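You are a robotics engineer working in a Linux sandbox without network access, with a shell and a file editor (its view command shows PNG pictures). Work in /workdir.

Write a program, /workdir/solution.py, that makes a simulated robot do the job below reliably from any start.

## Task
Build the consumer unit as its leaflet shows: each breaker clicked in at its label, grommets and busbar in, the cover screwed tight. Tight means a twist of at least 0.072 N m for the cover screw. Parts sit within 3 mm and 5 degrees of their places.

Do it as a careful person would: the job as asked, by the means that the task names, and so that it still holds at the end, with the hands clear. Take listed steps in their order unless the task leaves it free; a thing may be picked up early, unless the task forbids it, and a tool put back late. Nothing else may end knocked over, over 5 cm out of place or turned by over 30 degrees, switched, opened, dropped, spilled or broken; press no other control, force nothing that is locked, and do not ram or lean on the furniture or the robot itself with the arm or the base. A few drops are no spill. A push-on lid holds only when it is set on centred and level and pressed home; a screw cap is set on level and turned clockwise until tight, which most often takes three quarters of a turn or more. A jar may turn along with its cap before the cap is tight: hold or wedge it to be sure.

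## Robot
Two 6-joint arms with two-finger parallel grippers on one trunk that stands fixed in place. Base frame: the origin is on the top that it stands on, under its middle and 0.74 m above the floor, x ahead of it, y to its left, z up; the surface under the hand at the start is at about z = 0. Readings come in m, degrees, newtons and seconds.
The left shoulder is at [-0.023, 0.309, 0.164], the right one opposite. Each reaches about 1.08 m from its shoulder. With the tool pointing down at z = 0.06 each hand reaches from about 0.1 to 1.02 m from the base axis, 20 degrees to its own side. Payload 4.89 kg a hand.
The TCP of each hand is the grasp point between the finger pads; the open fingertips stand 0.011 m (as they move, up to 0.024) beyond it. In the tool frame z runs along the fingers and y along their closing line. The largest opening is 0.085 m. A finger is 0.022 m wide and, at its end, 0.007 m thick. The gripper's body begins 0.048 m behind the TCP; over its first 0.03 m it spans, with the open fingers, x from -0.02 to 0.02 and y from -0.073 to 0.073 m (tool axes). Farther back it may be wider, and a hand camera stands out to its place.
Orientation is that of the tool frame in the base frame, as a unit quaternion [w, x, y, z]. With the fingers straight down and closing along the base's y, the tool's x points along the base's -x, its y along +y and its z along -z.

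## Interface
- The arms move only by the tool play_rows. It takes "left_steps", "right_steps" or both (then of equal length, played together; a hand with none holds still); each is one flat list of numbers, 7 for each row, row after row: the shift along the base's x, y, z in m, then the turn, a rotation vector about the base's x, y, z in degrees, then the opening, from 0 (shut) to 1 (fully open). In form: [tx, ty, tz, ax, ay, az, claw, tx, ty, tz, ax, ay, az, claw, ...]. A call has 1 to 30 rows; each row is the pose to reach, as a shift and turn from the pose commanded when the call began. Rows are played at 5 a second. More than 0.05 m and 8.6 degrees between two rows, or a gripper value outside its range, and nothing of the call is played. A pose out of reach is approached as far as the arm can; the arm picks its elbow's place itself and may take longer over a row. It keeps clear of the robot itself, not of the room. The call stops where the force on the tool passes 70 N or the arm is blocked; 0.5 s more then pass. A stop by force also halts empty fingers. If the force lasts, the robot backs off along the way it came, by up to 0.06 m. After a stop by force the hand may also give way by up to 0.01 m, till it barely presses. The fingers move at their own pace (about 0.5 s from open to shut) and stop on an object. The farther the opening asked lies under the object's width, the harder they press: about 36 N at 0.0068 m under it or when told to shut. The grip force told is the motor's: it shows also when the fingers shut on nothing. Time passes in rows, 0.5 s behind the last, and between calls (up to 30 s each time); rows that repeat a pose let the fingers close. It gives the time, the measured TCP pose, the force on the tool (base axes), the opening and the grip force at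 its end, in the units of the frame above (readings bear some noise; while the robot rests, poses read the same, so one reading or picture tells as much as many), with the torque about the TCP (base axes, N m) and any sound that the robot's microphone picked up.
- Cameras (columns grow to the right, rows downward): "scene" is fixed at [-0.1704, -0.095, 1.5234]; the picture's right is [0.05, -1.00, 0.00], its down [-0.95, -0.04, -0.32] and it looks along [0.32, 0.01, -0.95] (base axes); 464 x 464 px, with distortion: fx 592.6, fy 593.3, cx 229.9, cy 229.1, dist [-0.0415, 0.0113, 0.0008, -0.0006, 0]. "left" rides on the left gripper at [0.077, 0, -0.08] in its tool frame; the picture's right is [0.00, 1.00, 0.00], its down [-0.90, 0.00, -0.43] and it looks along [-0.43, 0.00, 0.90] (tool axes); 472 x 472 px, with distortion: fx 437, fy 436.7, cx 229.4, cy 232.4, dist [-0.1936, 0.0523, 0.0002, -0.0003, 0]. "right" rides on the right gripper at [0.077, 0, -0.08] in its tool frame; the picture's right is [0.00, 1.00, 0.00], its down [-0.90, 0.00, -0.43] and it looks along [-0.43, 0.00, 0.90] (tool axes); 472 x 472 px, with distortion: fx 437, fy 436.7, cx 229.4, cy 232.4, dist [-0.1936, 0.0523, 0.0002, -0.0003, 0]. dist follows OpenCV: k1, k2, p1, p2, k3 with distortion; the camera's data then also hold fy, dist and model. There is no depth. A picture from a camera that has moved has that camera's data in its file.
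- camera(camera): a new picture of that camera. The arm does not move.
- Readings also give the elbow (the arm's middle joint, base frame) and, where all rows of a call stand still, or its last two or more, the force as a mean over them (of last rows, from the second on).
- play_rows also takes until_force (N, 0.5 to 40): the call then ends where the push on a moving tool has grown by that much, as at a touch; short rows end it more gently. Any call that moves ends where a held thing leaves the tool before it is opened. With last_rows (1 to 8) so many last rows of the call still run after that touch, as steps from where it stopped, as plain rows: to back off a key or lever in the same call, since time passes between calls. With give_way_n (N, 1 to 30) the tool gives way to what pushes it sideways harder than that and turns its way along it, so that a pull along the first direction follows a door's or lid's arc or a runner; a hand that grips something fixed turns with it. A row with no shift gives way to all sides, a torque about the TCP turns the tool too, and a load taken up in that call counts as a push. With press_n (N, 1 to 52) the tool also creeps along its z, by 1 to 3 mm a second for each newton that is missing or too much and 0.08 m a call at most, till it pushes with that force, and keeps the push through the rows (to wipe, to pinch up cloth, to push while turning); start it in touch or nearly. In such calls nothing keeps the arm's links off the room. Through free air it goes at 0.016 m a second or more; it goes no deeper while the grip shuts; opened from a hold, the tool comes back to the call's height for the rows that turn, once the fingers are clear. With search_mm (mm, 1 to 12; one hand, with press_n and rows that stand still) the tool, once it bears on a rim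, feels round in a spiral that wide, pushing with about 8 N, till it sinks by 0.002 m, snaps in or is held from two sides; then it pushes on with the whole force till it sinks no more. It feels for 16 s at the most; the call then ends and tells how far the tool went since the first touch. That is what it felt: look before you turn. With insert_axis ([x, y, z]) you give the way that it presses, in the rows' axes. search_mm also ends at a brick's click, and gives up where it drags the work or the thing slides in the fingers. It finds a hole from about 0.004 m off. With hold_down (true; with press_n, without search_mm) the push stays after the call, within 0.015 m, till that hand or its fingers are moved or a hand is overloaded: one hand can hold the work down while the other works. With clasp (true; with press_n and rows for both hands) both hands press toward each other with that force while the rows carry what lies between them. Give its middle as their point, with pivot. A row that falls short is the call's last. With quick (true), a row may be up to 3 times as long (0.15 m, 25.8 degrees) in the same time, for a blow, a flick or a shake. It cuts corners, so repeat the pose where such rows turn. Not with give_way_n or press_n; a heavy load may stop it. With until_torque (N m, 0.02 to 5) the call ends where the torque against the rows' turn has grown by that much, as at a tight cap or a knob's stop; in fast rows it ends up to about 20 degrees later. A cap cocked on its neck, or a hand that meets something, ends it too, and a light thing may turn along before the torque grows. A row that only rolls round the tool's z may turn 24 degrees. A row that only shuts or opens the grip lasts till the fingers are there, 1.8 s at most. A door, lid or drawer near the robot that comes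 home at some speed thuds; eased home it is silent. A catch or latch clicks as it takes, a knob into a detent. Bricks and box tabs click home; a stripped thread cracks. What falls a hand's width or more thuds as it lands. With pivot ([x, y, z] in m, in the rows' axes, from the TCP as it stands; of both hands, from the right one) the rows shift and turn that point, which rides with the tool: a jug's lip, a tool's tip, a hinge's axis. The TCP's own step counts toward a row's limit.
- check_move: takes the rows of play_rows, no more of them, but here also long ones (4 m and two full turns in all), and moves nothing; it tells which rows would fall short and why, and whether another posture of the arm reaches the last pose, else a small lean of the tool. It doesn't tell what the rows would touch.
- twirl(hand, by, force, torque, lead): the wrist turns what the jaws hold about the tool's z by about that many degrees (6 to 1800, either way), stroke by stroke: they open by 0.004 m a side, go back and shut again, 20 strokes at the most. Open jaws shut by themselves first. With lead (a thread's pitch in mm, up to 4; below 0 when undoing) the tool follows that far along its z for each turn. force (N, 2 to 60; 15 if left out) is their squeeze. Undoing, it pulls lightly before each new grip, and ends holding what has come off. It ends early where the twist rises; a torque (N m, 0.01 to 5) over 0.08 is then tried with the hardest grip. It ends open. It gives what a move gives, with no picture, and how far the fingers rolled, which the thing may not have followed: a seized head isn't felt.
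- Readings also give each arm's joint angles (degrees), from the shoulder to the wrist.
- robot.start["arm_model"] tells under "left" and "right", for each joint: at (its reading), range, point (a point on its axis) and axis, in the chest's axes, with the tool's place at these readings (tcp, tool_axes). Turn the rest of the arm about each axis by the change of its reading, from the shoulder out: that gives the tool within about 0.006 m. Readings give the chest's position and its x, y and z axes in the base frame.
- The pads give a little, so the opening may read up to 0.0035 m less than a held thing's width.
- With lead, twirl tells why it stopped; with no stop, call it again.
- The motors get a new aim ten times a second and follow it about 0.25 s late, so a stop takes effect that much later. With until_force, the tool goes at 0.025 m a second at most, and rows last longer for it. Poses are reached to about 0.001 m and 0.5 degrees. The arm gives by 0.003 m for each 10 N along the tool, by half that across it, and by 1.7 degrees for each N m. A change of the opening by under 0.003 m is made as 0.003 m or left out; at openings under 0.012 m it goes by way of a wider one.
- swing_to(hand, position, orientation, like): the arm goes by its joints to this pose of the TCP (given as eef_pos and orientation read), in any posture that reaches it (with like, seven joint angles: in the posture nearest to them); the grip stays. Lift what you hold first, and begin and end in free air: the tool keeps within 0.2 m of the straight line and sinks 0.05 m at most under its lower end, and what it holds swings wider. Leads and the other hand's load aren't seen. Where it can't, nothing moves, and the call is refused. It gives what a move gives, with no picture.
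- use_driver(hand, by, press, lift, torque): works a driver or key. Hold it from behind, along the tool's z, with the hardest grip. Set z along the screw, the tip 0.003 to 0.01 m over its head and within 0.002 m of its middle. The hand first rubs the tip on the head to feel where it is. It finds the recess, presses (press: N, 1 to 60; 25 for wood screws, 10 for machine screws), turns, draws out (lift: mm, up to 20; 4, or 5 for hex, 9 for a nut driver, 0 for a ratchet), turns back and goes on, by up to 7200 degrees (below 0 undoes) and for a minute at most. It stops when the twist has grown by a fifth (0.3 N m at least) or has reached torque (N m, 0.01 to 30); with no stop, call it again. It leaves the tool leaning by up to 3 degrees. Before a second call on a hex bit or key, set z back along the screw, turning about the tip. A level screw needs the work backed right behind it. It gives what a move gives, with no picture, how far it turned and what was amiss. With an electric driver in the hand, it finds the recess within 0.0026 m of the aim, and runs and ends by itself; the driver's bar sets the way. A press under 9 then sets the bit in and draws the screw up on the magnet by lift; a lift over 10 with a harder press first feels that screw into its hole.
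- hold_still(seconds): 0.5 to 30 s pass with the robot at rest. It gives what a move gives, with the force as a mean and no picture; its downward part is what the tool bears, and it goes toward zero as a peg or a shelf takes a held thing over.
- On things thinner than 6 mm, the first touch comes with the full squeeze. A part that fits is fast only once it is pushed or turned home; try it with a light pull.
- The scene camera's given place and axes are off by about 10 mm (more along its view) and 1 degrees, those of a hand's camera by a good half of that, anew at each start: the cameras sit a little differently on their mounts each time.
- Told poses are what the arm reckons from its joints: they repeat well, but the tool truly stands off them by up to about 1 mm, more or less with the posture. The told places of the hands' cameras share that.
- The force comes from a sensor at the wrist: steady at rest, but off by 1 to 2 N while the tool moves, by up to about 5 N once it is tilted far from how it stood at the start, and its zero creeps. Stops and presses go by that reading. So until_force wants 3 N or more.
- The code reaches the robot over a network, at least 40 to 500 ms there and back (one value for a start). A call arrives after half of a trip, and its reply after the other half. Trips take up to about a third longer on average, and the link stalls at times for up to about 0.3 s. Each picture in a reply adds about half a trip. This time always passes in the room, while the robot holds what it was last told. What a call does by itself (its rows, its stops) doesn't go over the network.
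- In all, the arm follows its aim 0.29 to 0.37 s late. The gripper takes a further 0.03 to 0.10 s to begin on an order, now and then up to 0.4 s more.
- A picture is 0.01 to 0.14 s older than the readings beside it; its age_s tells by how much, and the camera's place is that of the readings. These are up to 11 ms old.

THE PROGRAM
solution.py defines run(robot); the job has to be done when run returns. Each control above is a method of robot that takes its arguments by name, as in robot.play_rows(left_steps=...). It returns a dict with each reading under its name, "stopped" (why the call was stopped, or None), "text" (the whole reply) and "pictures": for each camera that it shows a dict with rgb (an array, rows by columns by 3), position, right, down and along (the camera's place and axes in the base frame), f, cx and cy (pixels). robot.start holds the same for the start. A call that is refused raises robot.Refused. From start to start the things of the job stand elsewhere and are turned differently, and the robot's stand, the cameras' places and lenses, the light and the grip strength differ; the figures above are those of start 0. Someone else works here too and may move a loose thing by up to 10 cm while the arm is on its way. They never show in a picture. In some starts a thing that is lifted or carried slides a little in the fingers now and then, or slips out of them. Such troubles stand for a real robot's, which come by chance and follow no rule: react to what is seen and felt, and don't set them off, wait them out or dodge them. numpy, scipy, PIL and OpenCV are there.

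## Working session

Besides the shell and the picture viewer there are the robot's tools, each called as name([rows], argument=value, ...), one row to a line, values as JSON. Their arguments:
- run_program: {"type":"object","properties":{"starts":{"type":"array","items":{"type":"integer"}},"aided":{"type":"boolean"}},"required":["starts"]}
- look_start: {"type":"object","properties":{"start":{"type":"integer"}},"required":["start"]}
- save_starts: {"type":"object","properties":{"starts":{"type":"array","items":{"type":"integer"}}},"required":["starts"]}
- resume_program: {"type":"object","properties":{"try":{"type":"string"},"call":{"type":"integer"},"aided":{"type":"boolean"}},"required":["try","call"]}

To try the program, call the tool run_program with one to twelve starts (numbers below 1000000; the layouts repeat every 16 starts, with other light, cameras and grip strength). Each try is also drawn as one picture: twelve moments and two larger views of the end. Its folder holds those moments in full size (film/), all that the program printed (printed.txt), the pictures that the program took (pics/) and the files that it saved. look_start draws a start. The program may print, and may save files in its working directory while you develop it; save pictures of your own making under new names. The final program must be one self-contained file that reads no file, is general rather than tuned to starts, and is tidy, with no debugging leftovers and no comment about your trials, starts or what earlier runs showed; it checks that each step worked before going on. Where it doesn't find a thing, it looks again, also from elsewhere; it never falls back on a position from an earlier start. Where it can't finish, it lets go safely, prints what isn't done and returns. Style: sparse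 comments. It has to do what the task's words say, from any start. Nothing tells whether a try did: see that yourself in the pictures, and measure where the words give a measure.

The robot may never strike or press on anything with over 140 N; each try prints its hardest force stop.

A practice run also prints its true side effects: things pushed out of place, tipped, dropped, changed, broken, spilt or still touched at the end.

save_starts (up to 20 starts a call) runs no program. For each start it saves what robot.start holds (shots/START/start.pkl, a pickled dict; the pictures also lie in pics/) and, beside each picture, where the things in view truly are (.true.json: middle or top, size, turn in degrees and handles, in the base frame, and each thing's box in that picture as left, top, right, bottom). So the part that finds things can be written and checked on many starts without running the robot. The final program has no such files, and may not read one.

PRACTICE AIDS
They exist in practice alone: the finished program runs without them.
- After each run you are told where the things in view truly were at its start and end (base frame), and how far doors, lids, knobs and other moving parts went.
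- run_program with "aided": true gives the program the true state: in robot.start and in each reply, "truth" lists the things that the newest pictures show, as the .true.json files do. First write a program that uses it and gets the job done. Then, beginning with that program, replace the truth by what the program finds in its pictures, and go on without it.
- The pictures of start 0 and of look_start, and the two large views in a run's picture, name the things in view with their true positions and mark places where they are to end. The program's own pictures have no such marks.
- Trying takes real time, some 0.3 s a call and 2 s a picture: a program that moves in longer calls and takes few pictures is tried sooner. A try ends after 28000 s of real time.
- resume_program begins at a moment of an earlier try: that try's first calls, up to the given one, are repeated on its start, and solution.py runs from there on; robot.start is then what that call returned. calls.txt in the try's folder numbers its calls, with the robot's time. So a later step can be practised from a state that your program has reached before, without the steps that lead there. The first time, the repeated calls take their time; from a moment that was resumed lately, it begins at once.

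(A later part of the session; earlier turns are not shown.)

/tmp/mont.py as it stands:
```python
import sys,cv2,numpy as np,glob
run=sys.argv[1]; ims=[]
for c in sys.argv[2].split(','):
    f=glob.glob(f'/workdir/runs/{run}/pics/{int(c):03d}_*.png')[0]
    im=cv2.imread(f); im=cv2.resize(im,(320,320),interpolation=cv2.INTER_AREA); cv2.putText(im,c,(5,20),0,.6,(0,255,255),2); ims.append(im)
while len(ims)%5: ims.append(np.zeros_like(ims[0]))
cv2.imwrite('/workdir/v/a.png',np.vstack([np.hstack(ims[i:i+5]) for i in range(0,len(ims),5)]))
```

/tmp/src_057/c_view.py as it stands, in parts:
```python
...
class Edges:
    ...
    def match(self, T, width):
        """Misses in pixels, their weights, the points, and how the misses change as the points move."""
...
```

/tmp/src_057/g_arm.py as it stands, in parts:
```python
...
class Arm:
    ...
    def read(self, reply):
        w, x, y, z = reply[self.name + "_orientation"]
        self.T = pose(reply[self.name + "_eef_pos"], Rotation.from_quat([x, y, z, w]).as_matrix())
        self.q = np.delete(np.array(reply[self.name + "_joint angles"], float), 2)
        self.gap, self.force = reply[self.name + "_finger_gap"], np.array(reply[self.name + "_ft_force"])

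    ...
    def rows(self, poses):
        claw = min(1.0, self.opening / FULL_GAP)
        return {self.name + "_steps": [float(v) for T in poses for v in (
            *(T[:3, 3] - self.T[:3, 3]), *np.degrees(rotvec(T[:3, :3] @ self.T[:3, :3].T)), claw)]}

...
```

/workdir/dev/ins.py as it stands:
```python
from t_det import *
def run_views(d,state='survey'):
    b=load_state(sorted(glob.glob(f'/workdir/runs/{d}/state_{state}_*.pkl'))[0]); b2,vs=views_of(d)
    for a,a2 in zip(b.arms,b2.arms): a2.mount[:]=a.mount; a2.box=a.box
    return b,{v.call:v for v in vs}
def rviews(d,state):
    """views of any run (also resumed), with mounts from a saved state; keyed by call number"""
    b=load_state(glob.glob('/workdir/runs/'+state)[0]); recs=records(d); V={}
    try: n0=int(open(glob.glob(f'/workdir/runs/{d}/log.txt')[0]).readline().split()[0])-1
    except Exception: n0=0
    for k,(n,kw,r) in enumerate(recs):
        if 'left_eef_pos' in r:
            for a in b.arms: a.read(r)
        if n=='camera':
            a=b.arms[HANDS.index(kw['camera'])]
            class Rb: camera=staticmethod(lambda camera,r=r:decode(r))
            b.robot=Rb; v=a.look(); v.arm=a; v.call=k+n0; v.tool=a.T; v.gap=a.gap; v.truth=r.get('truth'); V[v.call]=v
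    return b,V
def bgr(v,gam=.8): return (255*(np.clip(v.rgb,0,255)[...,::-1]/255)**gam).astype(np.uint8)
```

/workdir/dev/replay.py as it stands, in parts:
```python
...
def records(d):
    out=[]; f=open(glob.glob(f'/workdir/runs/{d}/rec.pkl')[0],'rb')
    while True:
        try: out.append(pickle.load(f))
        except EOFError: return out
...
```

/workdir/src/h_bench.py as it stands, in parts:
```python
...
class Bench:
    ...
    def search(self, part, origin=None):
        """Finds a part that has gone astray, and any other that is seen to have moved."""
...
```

run_program(starts=[169,170,171,172,173,174,175,176], aided=true)

```text
start 169: the program ran to its end; ended at 1396 s after 519 calls; force stops 0; side effects: none; picture: runs/061_start169/film.png
truly, at the start (base frame, m): comb busbar middle [0.182, -0.067, 0.005], turned 8.0 degrees; cable grommet middle [0.073, 0.223, 0.015], turned -156.0 degrees; cable grommet middle [0.128, 0.14, 0.015], turned -91.0 degrees; cable grommet middle [0.175, 0.071, 0.015], turned -124.0 degrees; consumer unit cover middle [0.378, 0.325, 0.013], turned -85.0 degrees; main switch middle [0.295, -0.41, 0.018], turned 44.0 degrees; earth leakage breaker middle [0.158, -0.141, 0.018], turned -133.0 degrees; oven breaker middle [0.144, -0.228, 0.041], turned -75.0 degrees; hob breaker middle [0.299, -0.155, 0.041], turned -84.0 degrees; socket breaker middle [0.348, -0.307, 0.041], turned -100.0 degrees; fan breaker middle [0.267, -0.227, 0.041], turned -111.0 degrees; lighting breaker middle [0.387, -0.253, 0.041], turned -68.0 degrees; blanking piece middle [0.189, -0.3, 0.036], turned -96.0 degrees; consumer unit leaflet middle [0.602, 0.105, 0.133], turned -88.0 degrees; electric cross screwdriver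 middle [0.508, -0.229, 0.159], turned -71.0 degrees; tool block middle [0.509, -0.229, 0.035], turned -71.0 degrees
truly, at the end (base frame, m): cable grommet middle [0.429, -0.025, 0.067], turned -90.0 degrees; cable grommet middle [0.429, 0.035, 0.067], turned -90.0 degrees; cable grommet middle [0.429, 0.095, 0.067], turned 90.0 degrees; consumer unit cover middle [0.355, 0.035, 0.09], turned -90.0 degrees; main switch middle [0.355, 0.107, 0.058], turned -90.0 degrees; earth leakage breaker middle [0.355, 0.071, 0.058], turned -89.0 degrees; oven breaker middle [0.355, 0.044, 0.058], turned -90.0 degrees; hob breaker middle [0.355, 0.026, 0.058], turned -90.0 degrees; socket breaker middle [0.355, 0.008, 0.058], turned -90.0 degrees; fan breaker middle [0.355, -0.01, 0.058], turned -90.0 degrees; lighting breaker middle [0.355, -0.028, 0.058], turned -90.0 degrees; blanking piece middle [0.355, -0.046, 0.053], turned 91.0 degrees; cover screw middle [0.355, -0.069, 0.086], turned -69.0 degrees; cover screw middle [0.355, 0.139, 0.086], turned 82.0 degrees; consumer unit leaflet middle [0.602, 0.105, 0.133], turned -88.0 degrees
truly, parts that move: way bar (green end pushed in: it drives in; red: o slides from -5 (shut) to 5 (open) mm: 5 at the start, 5 to 5 on the way, 5 at the end; electric cross screwdriver shaft turns from 0 (shut) to 360 (open) degrees: 0 at the start, 0 to 0 on the way, 0 at the end

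start 170: the program ran to its end; ended at 2133 s after 767 calls; force stops 0; side effects: none; picture: runs/061_start170/film.png
truly, at the start (base frame, m): comb busbar middle [0.16, -0.05, 0.014], turned 83.0 degrees; cable grommet middle [0.12, 0.23, 0.015], turned 90.0 degrees; cable grommet middle [0.11, 0.147, 0.015], turned 113.0 degrees; cable grommet middle [0.247, 0.092, 0.015], turned -47.0 degrees; consumer unit cover middle [0.341, 0.286, 0.013], turned -90.0 degrees; main switch middle [0.09, -0.161, 0.018], turned -116.0 degrees; earth leakage breaker middle [0.252, -0.164, 0.041], turned -163.0 degrees; oven breaker middle [0.189, -0.317, 0.041], turned -96.0 degrees; hob breaker middle [0.387, -0.206, 0.041], turned -110.0 degrees; socket breaker middle [0.396, -0.415, 0.041], turned -59.0 degrees; fan breaker middle [0.342, -0.299, 0.041], turned -92.0 degrees; lighting breaker middle [0.266, -0.253, 0.041], turned -101.0 degrees; blanking piece middle [0.266, -0.397, 0.036], turned -78.0 degrees; electric cross screwdriver middle [0.482, -0.29, 0.159], turned -84.0 degrees; consumer unit leaflet middle [0.561, 0.027, 0.133], turned -89.0 degrees; way bar (green end pushed in: it drives in; red: o middle [0.478, -0.291, 0.108], slid to 0.005 (shut -0.005, open 0.005)
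truly, at the end (base frame, m): consumer unit cover middle [0.356, -0.014, 0.09], turned -90.0 degrees; main switch middle [0.355, 0.057, 0.058], turned -90.0 degrees; earth leakage breaker middle [0.355, 0.021, 0.058], turned -90.0 degrees; oven breaker middle [0.355, -0.006, 0.058], turned -90.0 degrees; hob breaker middle [0.355, -0.024, 0.058], turned -90.0 degrees; socket breaker middle [0.355, -0.042, 0.058], turned -90.0 degrees; fan breaker middle [0.355, -0.06, 0.058], turned -90.0 degrees; lighting breaker middle [0.355, -0.078, 0.058], turned -90.0 degrees; blanking piece middle [0.355, -0.096, 0.053], turned 90.0 degrees; cover screw middle [0.355, -0.119, 0.086], turned 125.0 degrees; cover screw middle [0.355, 0.089, 0.086], turned 105.0 degrees; way bar (green end pushed in: it drives in; red: o middle [0.478, -0.291, 0.108], slid to 0.005 (shut -0.005, open 0.005); electric cross screwdriver middle [0.482, -0.29, 0.159], turned -84.0 degrees; tool block middle [0.483, -0.29, 0.035], turned -84.0 degrees; consumer unit leaflet middle [0.561, 0.027, 0.133], turned -89.0 degrees
truly, parts that move: way bar (green end pushed in: it drives in; red: o slides from -5 (shut) to 5 (open) mm: 5 at the start, 5 to 5 on the way, 5 at the end; electric cross screwdriver shaft turns from 0 (shut) to 360 (open) degrees: 0 at the start, 0 to 0 on the way, 0 at the end

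start 171: the program ran to its end; ended at 1312 s after 434 calls; force stops 0; side effects: none; picture: runs/061_start171/film.png
truly, at the start (base frame, m): comb busbar middle [0.094, -0.014, 0.014], turned -74.0 degrees; cable grommet middle [0.147, 0.28, 0.015], turned 123.0 degrees; cable grommet middle [0.147, 0.209, 0.015], turned -80.0 degrees; consumer unit cover middle [0.362, 0.267, 0.013], turned -96.0 degrees; main switch middle [0.482, -0.426, 0.018], turned 27.0 degrees; earth leakage breaker middle [0.142, -0.157, 0.018], turned 19.0 degrees; oven breaker middle [0.306, -0.311, 0.041], turned -82.0 degrees; hob breaker middle [0.361, -0.208, 0.041], turned -70.0 degrees; socket breaker middle [0.328, -0.422, 0.041], turned -95.0 degrees; fan breaker middle [0.186, -0.273, 0.041], turned -108.0 degrees; lighting breaker middle [0.392, -0.271, 0.041], turned -89.0 degrees; blanking piece middle [0.186, -0.333, 0.036], turned -109.0 degrees; consumer unit leaflet middle [0.61, 0.075, 0.133], turned -93.0 degrees; electric cross screwdriver middle [0.491, -0.283, 0.159], turned -101.0 degrees; way bar (green end pushed in: it drives in; red: o middle [0.487, -0.282, 0.108], slid to 0.005 (shut -0.005, open 0.005); electric cross screwdriver shaft middle [0.492, -0.283, 0.055], turned to 0.0 degrees (shut 0.0, open 360.0)
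truly, at the end (base frame, m): comb busbar middle [0.307, -0.047, 0.029], turned 92.0 degrees; cable grommet middle [0.429, 0.045, 0.067], turned 90.0 degrees; cable grommet middle [0.429, -0.075, 0.067], turned 90.0 degrees; cable grommet middle [0.428, -0.015, 0.067], turned -90.0 degrees; consumer unit cover middle [0.362, 0.267, 0.013], turned -96.0 degrees; main switch middle [0.355, 0.057, 0.058], turned -90.0 degrees; earth leakage breaker middle [0.355, 0.021, 0.058], turned -90.0 degrees; oven breaker middle [0.355, -0.006, 0.058], turned -90.0 degrees; hob breaker middle [0.355, -0.024, 0.058], turned -90.0 degrees; socket breaker middle [0.355, -0.042, 0.058], turned -90.0 degrees; fan breaker middle [0.355, -0.06, 0.058], turned -90.0 degrees; lighting breaker middle [0.355, -0.078, 0.058], turned -90.0 degrees; blanking piece middle [0.355, -0.096, 0.053], turned 90.0 degrees; cover screw middle [0.245, 0.405, 0.003], turned 84.0 degrees; cover screw middle [0.237, 0.284, 0.004], turned -153.0 degrees; electric cross screwdriver middle [0.491, -0.283, 0.159], turned -101.0 degrees
truly, parts that move: way bar (green end pushed in: it drives in; red: o slides from -5 (shut) to 5 (open) mm: 5 at the start, 5 to 5 on the way, 5 at the end; electric cross screwdriver shaft turns from 0 (shut) to 360 (open) degrees: 0 at the start, 0 to 0 on the way, 0 at the end
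FAILED busbar no hand can get at the busbar

start 172: the program ran to its end; ended at 1445 s after 564 calls; force stops 0; side effects: none; picture: runs/061_start172/film.png
truly, at the start (base frame, m): comb busbar middle [0.129, -0.042, 0.014], turned -33.0 degrees; cable grommet middle [0.097, 0.177, 0.015], turned -2.0 degrees; cable grommet middle [0.175, 0.155, 0.015], turned -164.0 degrees; cable grommet middle [0.101, 0.025, 0.015], turned -148.0 degrees; consumer unit cover middle [0.373, 0.295, 0.013], turned -108.0 degrees; main switch middle [0.359, -0.318, 0.041], turned -87.0 degrees; earth leakage breaker middle [0.15, -0.212, 0.018], turned 172.0 degrees; oven breaker middle [0.183, -0.326, 0.041], turned -97.0 degrees; hob breaker middle [0.369, -0.203, 0.041], turned -87.0 degrees; socket breaker middle [0.355, -0.419, 0.041], turned -91.0 degrees; fan breaker middle [0.253, -0.274, 0.041], turned -96.0 degrees; lighting breaker middle [0.422, -0.264, 0.041], turned -89.0 degrees; blanking piece middle [0.336, -0.382, 0.036], turned -89.0 degrees; cover screw middle [0.182, 0.401, 0.003], turned 50.0 degrees; consumer unit leaflet middle [0.603, 0.121, 0.133], turned -91.0 degrees; electric cross screwdriver middle [0.523, -0.306, 0.159], turned -94.0 degrees
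truly, at the end (base frame, m): cable grommet middle [0.429, 0.045, 0.067], turned 90.0 degrees; cable grommet middle [0.429, -0.075, 0.067], turned -90.0 degrees; cable grommet middle [0.429, -0.015, 0.067], turned -90.0 degrees; consumer unit cover middle [0.355, -0.015, 0.09], turned -90.0 degrees; main switch middle [0.355, 0.057, 0.058], turned -90.0 degrees; earth leakage breaker middle [0.355, 0.021, 0.058], turned -90.0 degrees; oven breaker middle [0.355, -0.006, 0.058], turned -90.0 degrees; hob breaker middle [0.355, -0.024, 0.058], turned -90.0 degrees; socket breaker middle [0.355, -0.042, 0.058], turned -90.0 degrees; fan breaker middle [0.355, -0.06, 0.058], turned -90.0 degrees; lighting breaker middle [0.355, -0.078, 0.058], turned -90.0 degrees; blanking piece middle [0.355, -0.096, 0.053], turned -90.0 degrees; cover screw middle [0.355, 0.089, 0.086], turned -102.0 degrees; cover screw middle [0.355, -0.119, 0.086], turned -82.0 degrees; consumer unit leaflet middle [0.603, 0.121, 0.133], turned -91.0 degrees; air vent middle [0.387, 0.498, 0.052], turned -90.0 degrees
truly, parts that move: way bar (green end pushed in: it drives in; red: o slides from -5 (shut) to 5 (open) mm: 5 at the start, 5 to 5 on the way, 5 at the end; electric cross screwdriver shaft turns from 0 (shut) to 360 (open) degrees: 0 at the start, 0 to 0 on the way, 0 at the end

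start 173: the program ran to its end; ended at 1612 s after 544 calls; force stops 0; side effects: none; picture: runs/061_start173/film.png
truly, at the start (base frame, m): comb busbar middle [0.21, -0.021, 0.021], turned -90.0 degrees; cable grommet middle [0.052, 0.154, 0.015], turned -49.0 degrees; cable grommet middle [0.292, 0.17, 0.015], turned 26.0 degrees; cable grommet middle [0.21, 0.1, 0.023], turned -90.0 degrees; consumer unit cover middle [0.415, 0.359, 0.013], turned 7.0 degrees; main switch middle [0.283, -0.449, 0.018], turned -133.0 degrees; earth leakage breaker middle [0.151, -0.184, 0.018], turned -108.0 degrees; oven breaker middle [0.228, -0.316, 0.041], turned -82.0 degrees; hob breaker middle [0.257, -0.184, 0.041], turned -102.0 degrees; socket breaker middle [0.353, -0.312, 0.041], turned -103.0 degrees; fan breaker middle [0.258, -0.228, 0.041], turned -89.0 degrees; lighting breaker middle [0.359, -0.204, 0.041], turned -96.0 degrees; electric cross screwdriver middle [0.49, -0.275, 0.159], turned -123.0 degrees; way bar (green end pushed in: it drives in; red: o middle [0.486, -0.273, 0.108], slid to 0.005 (shut -0.005, open 0.005); consumer unit leaflet middle [0.614, 0.015, 0.133], turned -90.0 degrees; electric cross screwdriver shaft middle [0.491, -0.276, 0.055], turned to 0.0 degrees (shut 0.0, open 360.0)
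truly, at the end (base frame, m): cable grommet middle [0.429, 0.046, 0.067], turned -90.0 degrees; cable grommet middle [0.429, -0.075, 0.067], turned 90.0 degrees; cable grommet middle [0.429, -0.015, 0.067], turned -91.0 degrees; consumer unit cover middle [0.355, -0.015, 0.09], turned -90.0 degrees; main switch middle [0.355, 0.057, 0.058], turned -90.0 degrees; earth leakage breaker middle [0.355, 0.021, 0.058], turned -90.0 degrees; oven breaker middle [0.355, -0.006, 0.058], turned -90.0 degrees; hob breaker middle [0.355, -0.024, 0.058], turned -90.0 degrees; socket breaker middle [0.355, -0.042, 0.058], turned -90.0 degrees; fan breaker middle [0.355, -0.06, 0.058], turned -90.0 degrees; lighting breaker middle [0.355, -0.078, 0.058], turned -90.0 degrees; blanking piece middle [0.355, -0.096, 0.053], turned 91.0 degrees; cover screw middle [0.355, 0.089, 0.086], turned 159.0 degrees; cover screw middle [0.355, -0.119, 0.086], turned 4.0 degrees; way bar (green end pushed in: it drives in; red: o middle [0.486, -0.273, 0.108], slid to 0.005 (shut -0.005, open 0.005); electric cross screwdriver middle [0.49, -0.275, 0.159], turned -123.0 degrees
truly, parts that move: way bar (green end pushed in: it drives in; red: o slides from -5 (shut) to 5 (open) mm: 5 at the start, 5 to 5 on the way, 5 at the end; electric cross screwdriver shaft turns from 0 (shut) to 360 (open) degrees: 0 at the start, 0 to 0 on the way, 0 at the end

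start 174: the program ran to its end; ended at 310 s after 125 calls; force stops 0; side effects: none; picture: runs/061_start174/film.png
truly, at the start (base frame, m): comb busbar middle [0.125, -0.204, 0.014], turned 132.0 degrees; cable grommet middle [0.118, -0.012, 0.015], turned -158.0 degrees; cable grommet middle [0.176, -0.111, 0.015], turned -113.0 degrees; cable grommet middle [0.06, -0.169, 0.015], turned -105.0 degrees; consumer unit cover middle [0.378, 0.077, 0.013], turned 113.0 degrees; main switch middle [0.414, -0.521, 0.041], turned -89.0 degrees; earth leakage breaker middle [0.216, -0.383, 0.018], turned 176.0 degrees; oven breaker middle [0.203, -0.524, 0.041], turned -82.0 degrees; hob breaker middle [0.438, -0.411, 0.041], turned -84.0 degrees; socket breaker middle [0.388, -0.582, 0.041], turned -112.0 degrees; lighting breaker middle [0.362, -0.46, 0.041], turned -96.0 degrees; blanking piece middle [0.246, -0.582, 0.036], turned -92.0 degrees; consumer unit leaflet middle [0.612, -0.16, 0.133], turned -89.0 degrees
truly, at the end (base frame, m): comb busbar middle [0.125, -0.204, 0.014], turned 132.0 degrees; cable grommet middle [0.429, -0.214, 0.067], turned -90.0 degrees; cable grommet middle [0.41, -0.153, 0.02], turned -89.0 degrees; cable grommet middle [0.429, -0.275, 0.067], turned -90.0 degrees; consumer unit cover middle [0.378, 0.077, 0.013], turned 113.0 degrees; main switch middle [0.414, -0.521, 0.041], turned -89.0 degrees; earth leakage breaker middle [0.216, -0.383, 0.018], turned 176.0 degrees; oven breaker middle [0.203, -0.524, 0.041], turned -82.0 degrees; hob breaker middle [0.438, -0.411, 0.041], turned -84.0 degrees; socket breaker middle [0.388, -0.582, 0.041], turned -112.0 degrees; blanking piece middle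 [0.246, -0.582, 0.036], turned -92.0 degrees; cover screw middle [0.093, 0.116, 0.003], turned 71.0 degrees; cover screw middle [0.054, 0.085, 0.004], turned 177.0 degrees; electric cross screwdriver middle [0.56, -0.489, 0.159], turned -79.0 degrees; consumer unit leaflet middle [0.612, -0.16, 0.133], turned -89.0 degrees; tool block middle [0.561, -0.489, 0.035], turned -79.0 degrees
truly, parts that move: way bar (green end pushed in: it drives in; red: o slides from -5 (shut) to 5 (open) mm: 5 at the start, 5 to 5 on the way, 5 at the end; electric cross screwdriver shaft turns from 0 (shut) to 360 (open) degrees: 0 at the start, 0 to 0 on the way, 0 at the end
FAILED grommet 3 no hand can get at the grommet

start 175: the program ran to its end; ended at 1356 s after 542 calls; force stops 0; side effects: none; picture: runs/061_start175/film.png
truly, at the start (base frame, m): comb busbar middle [0.187, -0.122, 0.014], turned -179.0 degrees; cable grommet middle [0.077, 0.11, 0.015], turned 39.0 degrees; cable grommet middle [0.131, 0.148, 0.015], turned 77.0 degrees; cable grommet middle [0.111, 0.058, 0.015], turned -94.0 degrees; consumer unit cover middle [0.355, 0.27, 0.013], turned -90.0 degrees; main switch middle [0.36, -0.322, 0.041], turned -94.0 degrees; earth leakage breaker middle [0.031, -0.141, 0.018], turned -66.0 degrees; oven breaker middle [0.143, -0.272, 0.041], turned -69.0 degrees; hob breaker middle [0.495, -0.175, 0.041], turned -89.0 degrees; socket breaker middle [0.255, -0.414, 0.041], turned -81.0 degrees; fan breaker middle [0.269, -0.195, 0.041], turned -106.0 degrees; lighting breaker middle [0.381, -0.22, 0.041], turned -94.0 degrees; blanking piece middle [0.213, -0.36, 0.036], turned -81.0 degrees; consumer unit leaflet middle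 [0.564, 0.065, 0.133], turned -91.0 degrees; electric cross screwdriver middle [0.517, -0.306, 0.159], turned -112.0 degrees; way bar (green end pushed in: it drives in; red: o middle [0.513, -0.305, 0.108], slid to 0.005 (shut -0.005, open 0.005)
truly, at the end (base frame, m): cable grommet middle [0.429, 0.045, 0.067], turned 90.0 degrees; cable grommet middle [0.429, -0.015, 0.067], turned 90.0 degrees; cable grommet middle [0.429, -0.075, 0.067], turned -90.0 degrees; consumer unit cover middle [0.355, -0.015, 0.09], turned -90.0 degrees; main switch middle [0.355, 0.057, 0.058], turned -90.0 degrees; earth leakage breaker middle [0.355, 0.021, 0.058], turned -90.0 degrees; oven breaker middle [0.355, -0.006, 0.058], turned -90.0 degrees; hob breaker middle [0.355, -0.024, 0.058], turned -90.0 degrees; socket breaker middle [0.355, -0.042, 0.058], turned -90.0 degrees; fan breaker middle [0.355, -0.06, 0.058], turned -90.0 degrees; lighting breaker middle [0.355, -0.078, 0.058], turned -90.0 degrees; blanking piece middle [0.355, -0.096, 0.053], turned 90.0 degrees; cover screw middle [0.355, -0.119, 0.086], turned 1.0 degrees; cover screw middle [0.355, 0.089, 0.086], turned 77.0 degrees; consumer unit leaflet middle [0.564, 0.065, 0.133], turned -91.0 degrees
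truly, parts that move: way bar (green end pushed in: it drives in; red: o slides from -5 (shut) to 5 (open) mm: 5 at the start, 5 to 5 on the way, 5 at the end; electric cross screwdriver shaft turns from 0 (shut) to 360 (open) degrees: 0 at the start, 0 to 0 on the way, 0 at the end

start 176: the program ran to its end; ended at 1121 s after 378 calls; force stops 0; side effects: none; picture: runs/061_start176/film.png
truly, at the start (base frame, m): comb busbar middle [0.121, 0.03, 0.014], turned 97.0 degrees; cable grommet middle [0.248, 0.208, 0.015], turned -46.0 degrees; cable grommet middle [0.084, 0.134, 0.015], turned -62.0 degrees; cable grommet middle [0.175, 0.102, 0.015], turned 36.0 degrees; consumer unit cover middle [0.376, 0.268, 0.013], turned -92.0 degrees; main switch middle [0.485, -0.407, 0.018], turned 166.0 degrees; earth leakage breaker middle [0.183, -0.152, 0.018], turned 86.0 degrees; oven breaker middle [0.184, -0.325, 0.041], turned -94.0 degrees; hob breaker middle [0.436, -0.18, 0.041], turned -83.0 degrees; socket breaker middle [0.371, -0.32, 0.041], turned -82.0 degrees; fan breaker middle [0.188, -0.236, 0.041], turned -96.0 degrees; lighting breaker middle [0.303, -0.24, 0.041], turned -104.0 degrees; blanking piece middle [0.235, -0.376, 0.036], turned -106.0 degrees; electric cross screwdriver middle [0.492, -0.271, 0.159], turned -72.0 degrees; way bar (green end pushed in: it drives in; red: o middle [0.488, -0.273, 0.108], slid to 0.005 (shut -0.005, open 0.005); electric cross screwdriver shaft middle [0.493, -0.271, 0.055], turned to 0.0 degrees (shut 0.0, open 360.0)
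truly, at the end (base frame, m): comb busbar middle [0.3, -0.019, 0.03], turned -90.0 degrees; cable grommet middle [0.429, -0.015, 0.067], turned 90.0 degrees; cable grommet middle [0.429, 0.045, 0.067], turned -90.0 degrees; cable grommet middle [0.429, -0.075, 0.067], turned 90.0 degrees; consumer unit cover middle [0.376, 0.268, 0.013], turned -92.0 degrees; main switch middle [0.355, 0.057, 0.058], turned -90.0 degrees; earth leakage breaker middle [0.355, 0.021, 0.058], turned -90.0 degrees; oven breaker middle [0.355, -0.006, 0.058], turned -90.0 degrees; hob breaker middle [0.355, -0.024, 0.058], turned -90.0 degrees; socket breaker middle [0.355, -0.042, 0.058], turned -90.0 degrees; fan breaker middle [0.355, -0.06, 0.058], turned -90.0 degrees; lighting breaker middle [0.355, -0.078, 0.058], turned -90.0 degrees; blanking piece middle [0.355, -0.096, 0.053], turned 90.0 degrees; cover screw middle [0.131, 0.235, 0.003], turned 109.0 degrees; electric cross screwdriver middle [0.492, -0.271, 0.159], turned -72.0 degrees; way bar (green end pushed in: it drives in; red: o middle [0.488, -0.273, 0.108], slid to 0.005 (shut -0.005, open 0.005)
truly, parts that move: way bar (green end pushed in: it drives in; red: o slides from -5 (shut) to 5 (open) mm: 5 at the start, 5 to 5 on the way, 5 at the end; electric cross screwdriver shaft turns from 0 (shut) to 360 (open) degrees: 0 at the start, 0 to 0 on the way, 0 at the end
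FAILED busbar no hand can get at the busbar
```

```bash
cd /workdir; for d in runs/061_start*; do echo "--- ${d##*/}"; grep -E "DROP|TROUBLE|again|search [0-9]|holds up|FAILED|CRASH" $d/notes.txt | grep -v "slipped" | cut -c1-110 | head -16; done; cat src/b_shapes.py | sed -n '75,167p'
```

```text
--- 061_start169
94 DROP grommet [-58.6, 74.5, 107.4]
103 search 3 ['grommet'] [0.3, 0.18, 0.0] [-0.0, 1.0, -0.0]
109 search 6 [] [0.44, 0.11, 0.1] [-0.5, 0.49, 0.71]
246 search 3 [] [0.25, -0.17, 0.04] [0.0, 0.0, 1.0]
365 search 3 [] [0.26, -0.2, 0.0] [0.0, 1.0, 0.0]
403 DROP cover [-52.3, 21.2, 115.4]
411 search 3 [] [0.38, 0.09, 0.1] [-0.0, -0.17, 0.98]
--- 061_start170
61 DROP grommet [49.7, 69.2, 112.3]
69 search 3 ['grommet'] [0.42, -0.06, 0.1] [0.06, 0.01, 1.0]
75 search 6 ['grommet'] [0.49, -0.23, 0.0] [0.0, 1.0, -0.0]
81 search 9 ['grommet'] [0.25, -0.24, 0.0] [0.0, 1.0, -0.0]
111 search 14 ['grommet'] [0.24, -0.12, 0.0] [-0.0, 1.0, 0.0]
123 search 6 [] [0.28, 0.07, 0.05] [0.0, 0.01, -1.0]
125 TROUBLE the grommet has moved
132 search 3 ['grommet'] [0.33, 0.2, 0.01] [-0.99, -0.14, -0.01]
139 search 6 ['grommet'] [0.24, -0.12, 0.0] [0.0, 0.98, -0.2]
151 holds up? grommet 0.55 101.0
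151 search 9 [] [0.08, -0.13, 0.0] [-0.0, 1.0, -0.0]
167 TROUBLE the grommet has moved
174 search 3 ['grommet'] [0.23, -0.13, 0.0] [-0.0, 1.0, 0.0]
180 search 6 ['grommet'] [-0.06, 0.07, 0.0] [-0.0, 1.0, 0.0]
187 search 9 ['grommet'] [-0.06, 0.1, 0.0] [0.0, 1.0, -0.0]
217 search 14 ['grommet'] [0.38, -0.4, 0.01] [-0.0, 0.0, -1.0]
--- 061_start171
64 DROP grommet [-59.1, 73.4, 96.3]
73 search 3 [] [0.43, 0.04, 0.09] [-0.13, 0.02, 0.99]
247 DROP socket breaker [29.4, 0.2, 44.7]
262 search 3 [] [0.32, -0.38, 0.04] [0.0, 0.0, 1.0]
321 DROP lighting breaker [107.2, 6.1, 114.8]
329 search 3 ['lighting breaker'] [0.36, -0.12, 0.15] [-0.0, -0.01, 1.0]
335 search 6 [] [0.41, -0.08, 0.06] [0.0, -1.0, 0.0]
414 DROP busbar [6.0, -66.4, 126.0]
422 search 3 ['busbar'] [0.21, -0.02, 0.02] [-0.01, -0.3, 0.95]
428 search 6 ['busbar'] [0.33, -0.02, 0.13] [0.71, -0.7, -0.02]
434 search 9 [] [0.31, -0.05, 0.03] [0.01, -0.17, -0.99]
434 == FAILED busbar no hand can get at the busbar
--- 061_start172
196 DROP oven breaker [-6.6, -0.8, 94.4]
205 search 3 ['oven breaker'] [0.35, -0.01, 0.13] [0.0, -0.01, 1.0]
211 search 6 [] [0.37, -0.06, 0.03] [-1.0, 0.0, -0.01]
230 search 3 [] [0.18, -0.18, 0.01] [-1.0, 0.0, -0.01]
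423 DROP screw [-163.5, -84.6, 111.9]
439 search 3 [] [0.12, 0.21, 0.0] [-0.98, 0.0, 0.18]
510 search 14 [] [0.24, 0.09, 0.0] [-0.98, 0.0, 0.18]
--- 061_start173
58 DROP grommet [-54.5, 27.8, 121.8]
66 search 3 [] [0.38, 0.04, 0.03] [0.0, 0.01, 1.0]
388 DROP screw [-105.0, -47.2, 144.8]
400 search 3 [] [0.26, 0.06, 0.0] [-0.98, 0.0, 0.18]
467 DROP screw [94.7, -8.5, 165.7]
497 search 3 [] [0.32, -0.12, 0.09] [-0.98, 0.0, 0.18]
--- 061_start174
111 DROP grommet [-65.1, 63.7, 111.8]
119 search 3 ['grommet'] [0.42, -0.15, 0.05] [0.02, 0.1, 0.99]
125 search 6 [] [0.41, -0.15, 0.02] [-0.05, -1.0, 0.02]
125 == FAILED grommet 3 no hand can get at the grommet
--- 061_start175
64 search 3 [] [0.07, 0.11, 0.01] [0.0, -0.0, 1.0]
306 DROP busbar [52.4, -89.2, 119.7]
314 search 3 [] [0.25, -0.05, 0.01] [-0.0, 0.0, -1.0]
336 search 3 [] [0.18, -0.2, 0.0] [-0.0, 1.0, -0.0]
405 DROP screw [32.8, -87.2, 150.7]
421 search 3 [] [0.25, -0.06, 0.0] [-0.98, 0.0, 0.18]
--- 061_start176
97 DROP grommet [28.2, 12.2, 128.3]
105 search 3 [] [0.36, -0.04, 0.04] [0.0, 0.0, 1.0]
135 TROUBLE there is no free way for the right arm
135 TROUBLE there is no free way for the right arm
317 search 3 [] [0.3, -0.24, 0.04] [-0.0, 0.0, 1.0]
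364 DROP busbar [14.4, -46.6, 145.6]
372 search 3 ['busbar'] [0.23, 0.02, 0.0] [0.0, 1.0, 0.0]
378 search 6 [] [0.3, -0.02, 0.03] [0.0, -1.0, -0.07]
378 == FAILED busbar no hand can get at the busbar
    def outline(self, eye):
        """The edge points, and the sides of the cylinders as seen from eye."""
        P, T = [self.points], [self.tangents]
        for k in np.flatnonzero(self.round & (self.half[:, 2] > MM)):
            side = unit(np.cross(Z, eye - self.mid[k])) * self.half[k, 0]
            n = max(2, round(2 * self.half[k, 2] / self.step))
            axis = self.mid[k] + np.outer((2 * np.arange(n) + 1) / n - 1, Z * self.half[k, 2])
            P += [axis + side, axis - side]
            T += [np.tile(Z, (2 * n, 1))]
        return np.concatenate(P), np.concatenate(T)

    def cast(self, eye, rays):
        """For each ray: how far it gets (in ray lengths), the piece it meets and that face's axis."""
        rays = np.where(np.abs(rays) < 1e-9, 1e-9, rays)[:, None]
        a, b = (self.lo - eye) / rays, (self.hi - eye) / rays
        near, far = np.minimum(a, b), np.maximum(a, b)
        if self.round.any():
            o, d = (eye - self.mid[self.round])[:, :2], rays[..., :2]
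            dd, od = (d * d).sum(-1), (o * d).sum(-1)
            disc = od ** 2 - dd * ((o * o).sum(-1) - self.half[self.round, 0] ** 2)
            root = np.where(disc > 0, np.sqrt(np.abs(disc)), -dd)
            near[:, self.round, :2] = ((-od - root) / dd)[..., None]
            far[:, self.round, :2] = ((-od + root) / dd)[..., None]
        enter = near.max(-1)
        enter = np.where((enter < far.min(-1)) & (enter > 0), enter, np.inf)
        piece = enter.argmin(1)
        n = np.arange(len(piece))
        return enter[n, piece], np.where(np.isfinite(enter[n, piece]), piece, -1), near[n, piece].argmax(-1)


class Thing:
    def __init__(self, name, shape, T):
        self.name, self.shape, self.T = name, shape, T

    @property
    def middle(self):
        return carry(self.T, self.shape.centre)


# Each part's frame is the one it has in the finished unit: x along the rail, y to the far wall, z up.

def breaker_shape(ways, paint):
    w = 9 * ways - 0.25
    pieces = [box("white", w, 41, (4.5, 45.5)), box("white", w, 22.1, (45.5, 70.7))]
    pieces += [box("white", w, (s * 17.7, s * 41), (0, 4.5)) for s in (-1, 1)]
    if paint:
        pieces += [patch(paint, w - 1.5, (-19, 1), 70.7), box(paint, w - 2.5, (-14.6, -8.2), (70.7, 80))]
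        for x in (np.arange(ways) - (ways - 1) / 2) * 18:
            pieces += [spot("black", x, s * 29.3, 2.8, 45.8) for s in (-1, 1)]
            pieces += [patch("black", (x - 3.7, x + 3.7), (-36.7, -33.3), 45.5)]
    return Shape(pieces)


def base_shape():
    far = (72, 74.9)
    pieces = [box("wood", 135.8, 84.9, (0, 11.3)), box("white", 115.9, 74.9, (11.3, 14.2)),
              box("white", 115.9, (-74.9, -72), (14.2, 82)), box("white", 115.9, far, (14.2, 54)),
              box("steel", 90.3, 17.3, (14.2, 21.7))]
    for s in (-1, 1):
        pieces += [box("white", (s * 113, s * 115.9), 74.9, (14.2, 82)),
                   box("white", (s * 90.3, s * 115.9), 10, (14.2, 82)), spot("black", s * 104, 0, 2.5, 82),
                   box("white", (s * 14.1, s * 45.9), far, (54, 82)),
                   box("white", (s * 74.1, s * 115.9), far, (54, 82)),
                   box("green" if s > 0 else "blue", (s * 18, s * 98.5), (-69, -57), (14.2, 21)),
                   box("wood", (s * 19, s * 97.5), (-67, -59), (21, 28.5))]
    pieces += [patch("grey", (k * 25 - 6, k * 25 + 6), 2.5, 21.7) for k in range(-3, 4)]
    return Shape(pieces, 6)


def cover_shape():
    pieces = []
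    for s in (-1, 1):
        pieces += [box("white", 115.9, (s * 23.3, s * 74.8), (0, 2.6)),
                   box("white", (s * 90.7, s * 115.9), 23.3, (0, 2.6)),
                   box("white", 86.9, (s * 31.4, s * 42.5), (2.6, 17.8)), spot("black", s * 104, 0, 2.9, 2.6)]
    return Shape(pieces + [patch("yellow", (-52, 92), (-68.9, -49), 2.6)], 6)


BASE, COVER = base_shape(), cover_shape()
GROMMET = Shape([box("black", 13.7, 1.8, (3, 30.2))]
                + [box("black", 17, (s * 1.8, s * 4.5), (0, 30.2)) for s in (-1, 1)], 2)
BUSBAR = Shape([box("grey", 52.8, 4.4, (9.5, 13.9)), box("grey", 10.7, 4, (13.9, 26.6))]
               + [box("copper", (x - 3, x + 3), 1, (0, 9.5)) for x in range(-45, 46, 18)], 2.5)
SCREW = Shape([rod("steel", 0, 0, 4.4, (0, 3.8)), rod("steel", 0, 0, 2.3, (-14, 0))], 1.2)
RACK = Shape([box("wood", 170, 16, (0, 14)), patch("copper", (45.5, 154.5), 2.2, 14)]
             + [patch("copper", (x - 18, x + 18), 5, 14) for x in (-140, -80, -20)], 6)
HOLDER = Shape([box("wood", 39.8, 13.9, (0, 16))] + [spot("black", x, 0, 2.5, 16) for x in (-20, 20)], 4)
BLOCK = Shape([box("wood", 52.4, 35, (0, 69.9)), spot("black", 0, 0, 4, 69.9)], 5)
DRIVER = Shape([rod("steel", 0, 0, 3.2, (0, 90)), rod("black", 0, 0, 12, (90, 114)), box("red", 3.9, (-31, 20), (98.3, 106)),
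                box("black", 21.1, 12.8, (126, 191)), box("yellow", 19.8, 19.8, (114, 219.2)),
                patch("black", 5.1, 1, 219.2), patch("black", 1, 5.1, 219.2)], 3)
LEAFLET = Shape([box("white", 210.5, (0, 312), (-3, 0))], 10)
LEAFLET_BULK = Shape([box("white", 213, (-5, 318), (-190, 0))], 1000)
```

```bash
cd /workdir; python3 - <<'E'
import glob,re,collections
n=0; C=collections.Counter(); rows=[]
for f in sorted(glob.glob('runs/0[3-6]*/notes.txt')):
    t=open(f).read()
    if 'DROP' in t or '== 0 ' not in t: continue
    s=int(f.split('start')[1].split('/')[0]); y0={3:.035,8:.035,9:.035,14:-.215}.get(s%16,-.015)
    n+=1; L=t.split('\n')
    for i,l in enumerate(L):
        m=re.match(r'(\d+) TROUBLE the (.*) slipped',l)
        if m:
            x=next((re.search(r'search \d+ \[\] (\[.*?\])',k) for k in L[i+1:i+200] if re.search(r'search \d+ \[\] \[',k)),None)
            p=eval(x[1]) if x else None
            inbox=p and abs(p[0]-.355)<.085 and abs(p[1]-y0)<.125
            k=m[2] if m[2] in('grommet','busbar','cover','screw','driver') else 'breaker'
            C[k,'box' if inbox else 'table' if p else '?']+=1
            if inbox or not p: rows.append((f[5:17],m[2],p and [round(y0-p[1],2),round(p[0]-.355,2),p[2]]))
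print(n,sorted(C.items())); [print(r) for r in rows]
E
grep -E "DROP|TROUBLE|search [0-9]|holds up|best \(" runs/061_start170/notes.txt | cut -c1-130 | sed -n 1,44p | tail -22; python3 - <<'E'
import sys; sys.path.insert(0,'/workdir/dev')
from ins import *
for n,kw,r in records('061_start170')[62:130]:
    g=[(t['centre'],t.get('tilt')) for t in r.get('truth') or [] if 'grommet' in t['name']] if n=='camera' else None
    if g: print(g)
E
```

```text
98 [(('breaker', 'box'), 3), (('breaker', 'table'), 36), (('busbar', 'table'), 3), (('cover', 'table'), 2), (('grommet', '?'), 1), (('grommet', 'box'), 4), (('grommet', 'table'), 8), (('screw', '?'), 4), (('screw', 'table'), 7)]
('030_start39/', 'screw', None)
('034_start60/', 'screw', None)
('039_start80/', 'screw', None)
('042_start91/', 'grommet', [-0.09, -0.03, 0.03])
('042_start91/', 'grommet', [-0.1, -0.04, 0.03])
('044_start91/', 'grommet', [0.01, 0.05, 0.03])
('044_start91/', 'oven breaker', [0.04, 0.03, 0.06])
('044_start98/', 'main switch', [-0.07, 0.01, 0.06])
('048_start113', 'main switch', [-0.07, -0.02, 0.06])
('049_start120', 'screw', None)
('049_start123', 'grommet', None)
('055_start142', 'grommet', [0.02, 0.05, 0.03])
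174 search 3 ['grommet'] [0.23, -0.13, 0.0] [-0.0, 1.0, 0.0]
180    best (('grommet', 'busbar'), np.float64(0.41), [-0.058, 0.065, 0.004])
180 search 6 ['grommet'] [-0.06, 0.07, 0.0] [-0.0, 1.0, 0.0]
187    best (('grommet', 'busbar'), np.float64(0.45), [-0.063, 0.096, 0.005])
187 search 9 ['grommet'] [-0.06, 0.1, 0.0] [0.0, 1.0, -0.0]
217    best (('grommet', 'busbar'), np.float64(0.34), [0.378, -0.397, 0.015])
217 search 14 ['grommet'] [0.38, -0.4, 0.01] [-0.0, 0.0, -1.0]
243    best (('grommet', 'busbar'), np.float64(0.46), [0.643, 0.576, 0.004])
252 holds up? grommet 0.29 326.0
252 search 26 ['grommet'] [0.64, 0.58, 0.0] [0.0, 1.0, -0.0]
265    best (('grommet', 'busbar'), np.float64(0.65), [0.42, -0.052, 0.031])
265 search 6 [] [0.42, -0.05, 0.03] [0.0, 0.02, 1.0]
285    best (('grommet', 'busbar'), np.float64(0.75), [0.18, -0.2, 0.015])
285 search 3 [] [0.18, -0.2, 0.01] [-0.0, -0.01, 1.0]
340 DROP grommet [-20.0, 2.1, 128.4]
342 TROUBLE the grommet slipped
348    best (('grommet', 'busbar'), np.float64(0.69), [0.357, 0.007, 0.037])
348 search 3 [] [0.36, 0.01, 0.04] [-0.0, -0.0, 1.0]
558 DROP cover [-14.6, 4.5, 112.8]
560 TROUBLE the cover slipped
566    best (('cover',), np.float64(0.71), [0.361, 0.006, 0.098])
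566 search 3 [] [0.36, 0.01, 0.1] [0.0, 0.01, 1.0]
[([0.42, -0.053, 0.03], 0), ([0.11, 0.147, 0.015], 0), ([0.247, 0.092, 0.015], 0)]
[([0.42, -0.053, 0.03], 0), ([0.11, 0.147, 0.015], 0), ([0.247, 0.092, 0.015], 0)]
[([0.42, -0.053, 0.03], 0), ([0.11, 0.147, 0.015], 0), ([0.247, 0.092, 0.015], 0)]
[([0.42, -0.053, 0.03], 0), ([0.11, 0.147, 0.015], 0), ([0.247, 0.092, 0.015], 0)]
[([0.42, -0.053, 0.03], 0), ([0.11, 0.147, 0.015], 0), ([0.247, 0.092, 0.015], 0)]
[([0.42, -0.053, 0.03], 0), ([0.11, 0.147, 0.015], 0), ([0.247, 0.092, 0.015], 0)]
[([0.42, -0.053, 0.03], 0), ([0.11, 0.147, 0.015], 0), ([0.247, 0.092, 0.015], 0)]
[([0.42, -0.053, 0.03], 0), ([0.11, 0.147, 0.015], 0), ([0.247, 0.092, 0.015], 0)]
[([0.42, -0.053, 0.03], 0), ([0.11, 0.147, 0.015], 0), ([0.247, 0.092, 0.015], 0)]
[([0.42, -0.053, 0.03], 0), ([0.11, 0.147, 0.015], 0), ([0.247, 0.092, 0.015], 0)]
[([0.42, -0.053, 0.03], 0), ([0.11, 0.147, 0.015], 0), ([0.247, 0.092, 0.015], 0)]
[([0.42, -0.053, 0.03], 0), ([0.11, 0.147, 0.015], 0), ([0.247, 0.092, 0.015], 0)]
[([0.42, -0.053, 0.03], 0), ([0.11, 0.147, 0.015], 0), ([0.247, 0.092, 0.015], 0)]
[([0.42, -0.053, 0.03], 0), ([0.11, 0.147, 0.015], 0), ([0.247, 0.092, 0.015], 0)]
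[([0.42, -0.053, 0.03], 0), ([0.11, 0.147, 0.015], 0), ([0.247, 0.092, 0.015], 0)]
[([0.42, -0.053, 0.03], 0), ([0.11, 0.147, 0.015], 0), ([0.247, 0.092, 0.015], 0)]
[([0.42, -0.053, 0.03], 0), ([0.11, 0.147, 0.015], 0), ([0.247, 0.092, 0.015], 0)]
[([0.42, -0.053, 0.03], 0), ([0.11, 0.147, 0.015], 0), ([0.247, 0.092, 0.015], 0)]
[([0.42, -0.053, 0.03], 0), ([0.11, 0.147, 0.015], 0), ([0.247, 0.092, 0.015], 0)]
[([0.42, -0.053, 0.03], 0), ([0.11, 0.147, 0.015], 0), ([0.247, 0.092, 0.015], 0)]
[([0.42, -0.053, 0.03], 0), ([0.11, 0.147, 0.015], 0), ([0.247, 0.092, 0.015], 0)]
[([0.42, -0.053, 0.03], 0), ([0.11, 0.147, 0.015], 0), ([0.247, 0.092, 0.015], 0)]
[([0.42, -0.053, 0.03], 0), ([0.11, 0.147, 0.015], 0), ([0.247, 0.092, 0.015], 0)]
[([0.42, -0.053, 0.03], 0), ([0.11, 0.147, 0.015], 0), ([0.247, 0.092, 0.015], 0)]
[([0.42, -0.053, 0.03], 0), ([0.11, 0.147, 0.015], 0), ([0.247, 0.092, 0.015], 0)]
[([0.42, -0.053, 0.03], 0), ([0.11, 0.147, 0.015], 0), ([0.247, 0.092, 0.015], 0)]
[([0.42, -0.053, 0.03], 0), ([0.11, 0.147, 0.015], 0), ([0.247, 0.092, 0.015], 0)]
[([0.42, -0.053, 0.03], 0), ([0.11, 0.147, 0.015], 0), ([0.247, 0.092, 0.015], 0)]
[([0.42, -0.053, 0.03], 0), ([0.11, 0.147, 0.015], 0), ([0.247, 0.092, 0.015], 0)]
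[([0.42, -0.053, 0.03], 0), ([0.11, 0.147, 0.015], 0), ([0.247, 0.092, 0.015], 0)]
[([0.42, -0.053, 0.03], 0), ([0.11, 0.147, 0.015], 0), ([0.247, 0.092, 0.015], 0)]
```

```bash
cd /workdir; ls runs/061_start174/state*; tail -5 runs/061_start174/notes.txt | cut -c1-200; sed -n 1,163p src/a_geom.py | grep -nE "^def |^class |^[A-Z_, ]+ =" ; grep -n -A8 "^def aiming\|^def tip_reach\|^def line" src/a_geom.py; python3 /tmp/mont.py 061_start174 $(ls runs/061_start174/pics | grep png | tail -5 | cut -c1-3 | tr '\n' ',' | sed 's/,$//')
```

```text
runs/061_start174/state_00_54.pkl
runs/061_start174/state_01_70.pkl
runs/061_start174/state_02_103.pkl
125    best
125    best
125    best (('grommet', 'busbar'), np.float64(0.58), [0.412, -0.153, 0.019])
125 search 6 [] [0.41, -0.15, 0.02] [-0.05, -1.0, 0.02]
125 == FAILED grommet 3 no hand can get at the grommet
13:MM = 0.001
14:X, Y, Z = np.eye(3)
15:DOWN = np.diag([-1.0, 1.0, -1.0])
16:HANDS = ("left", "right")
21:def rx(deg):
26:def ry(deg):
31:def rz(deg):
36:def pose(p=(0, 0, 0), R=None):
37:    T = np.eye(4)
44:def shift(x=0.0, y=0.0, z=0.0):
48:def turn(R):
52:def inv(T):
56:def carry(T, points):
60:def from_rotvec(v):
64:def rotvec(R):
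68:def apart(A, B):
74:def blend(A, B, t):
79:def line(A, B, step=0.02, angle=6.0):
85:def unit(v):
90:def wrap(deg):
94:def heading(v):
98:def aiming(z, y):
107:UPPER, FORE, SIDE, WRIST, HAND, SHOULDER_Z = 0.425, 0.392, 0.134, 0.1, 0.242, 0.164
108:FULL_GAP = 0.085
111:def tip_reach(gap):
116:class Chain:
131:        R = Rw @ rx(q[4] - 90) @ rz(q[5]) @ DOWN
133:        M = self.mirror
134:        T = pose(M @ tcp + self.base, M @ R @ M)
141:        M = self.mirror
142:        R = M @ T[:3, :3] @ M
148:        Q = rz(q1) @ R @ DOWN
79:def line(A, B, step=0.02, angle=6.0):
80-    d, a = apart(A, B)
81-    n = max(1, math.ceil(max(d / step, a / angle)))
82-    return [blend(A, B, (k + 1) / n) for k in range(n)]
83-
84-
85-def unit(v):
86-    v = np.asarray(v, float)
87-    return v / np.maximum(np.linalg.norm(v, axis=-1, keepdims=True), 1e-12)
--
98:def aiming(z, y):
99-    """The rotation with this z axis and, as nearly as may be, this y axis."""
100-    z = unit(z)
101-    x = unit(np.cross(y, z))
102-    return np.c_[x, np.cross(z, x), z]
103-
104-
105-# ---------------------------------------------------------------- the arms
106-
--
111:def tip_reach(gap):
112-    """How far the fingertips stand beyond the TCP at this opening."""
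113-    return math.sqrt(0.0567 ** 2 - (gap / 2 - 0.0055) ** 2) - 0.032
114-
115-
116-class Chain:
117-    """Kinematics of one arm; the right one is the left one mirrored."""
118-
119-    def __init__(self, model, chest):
```

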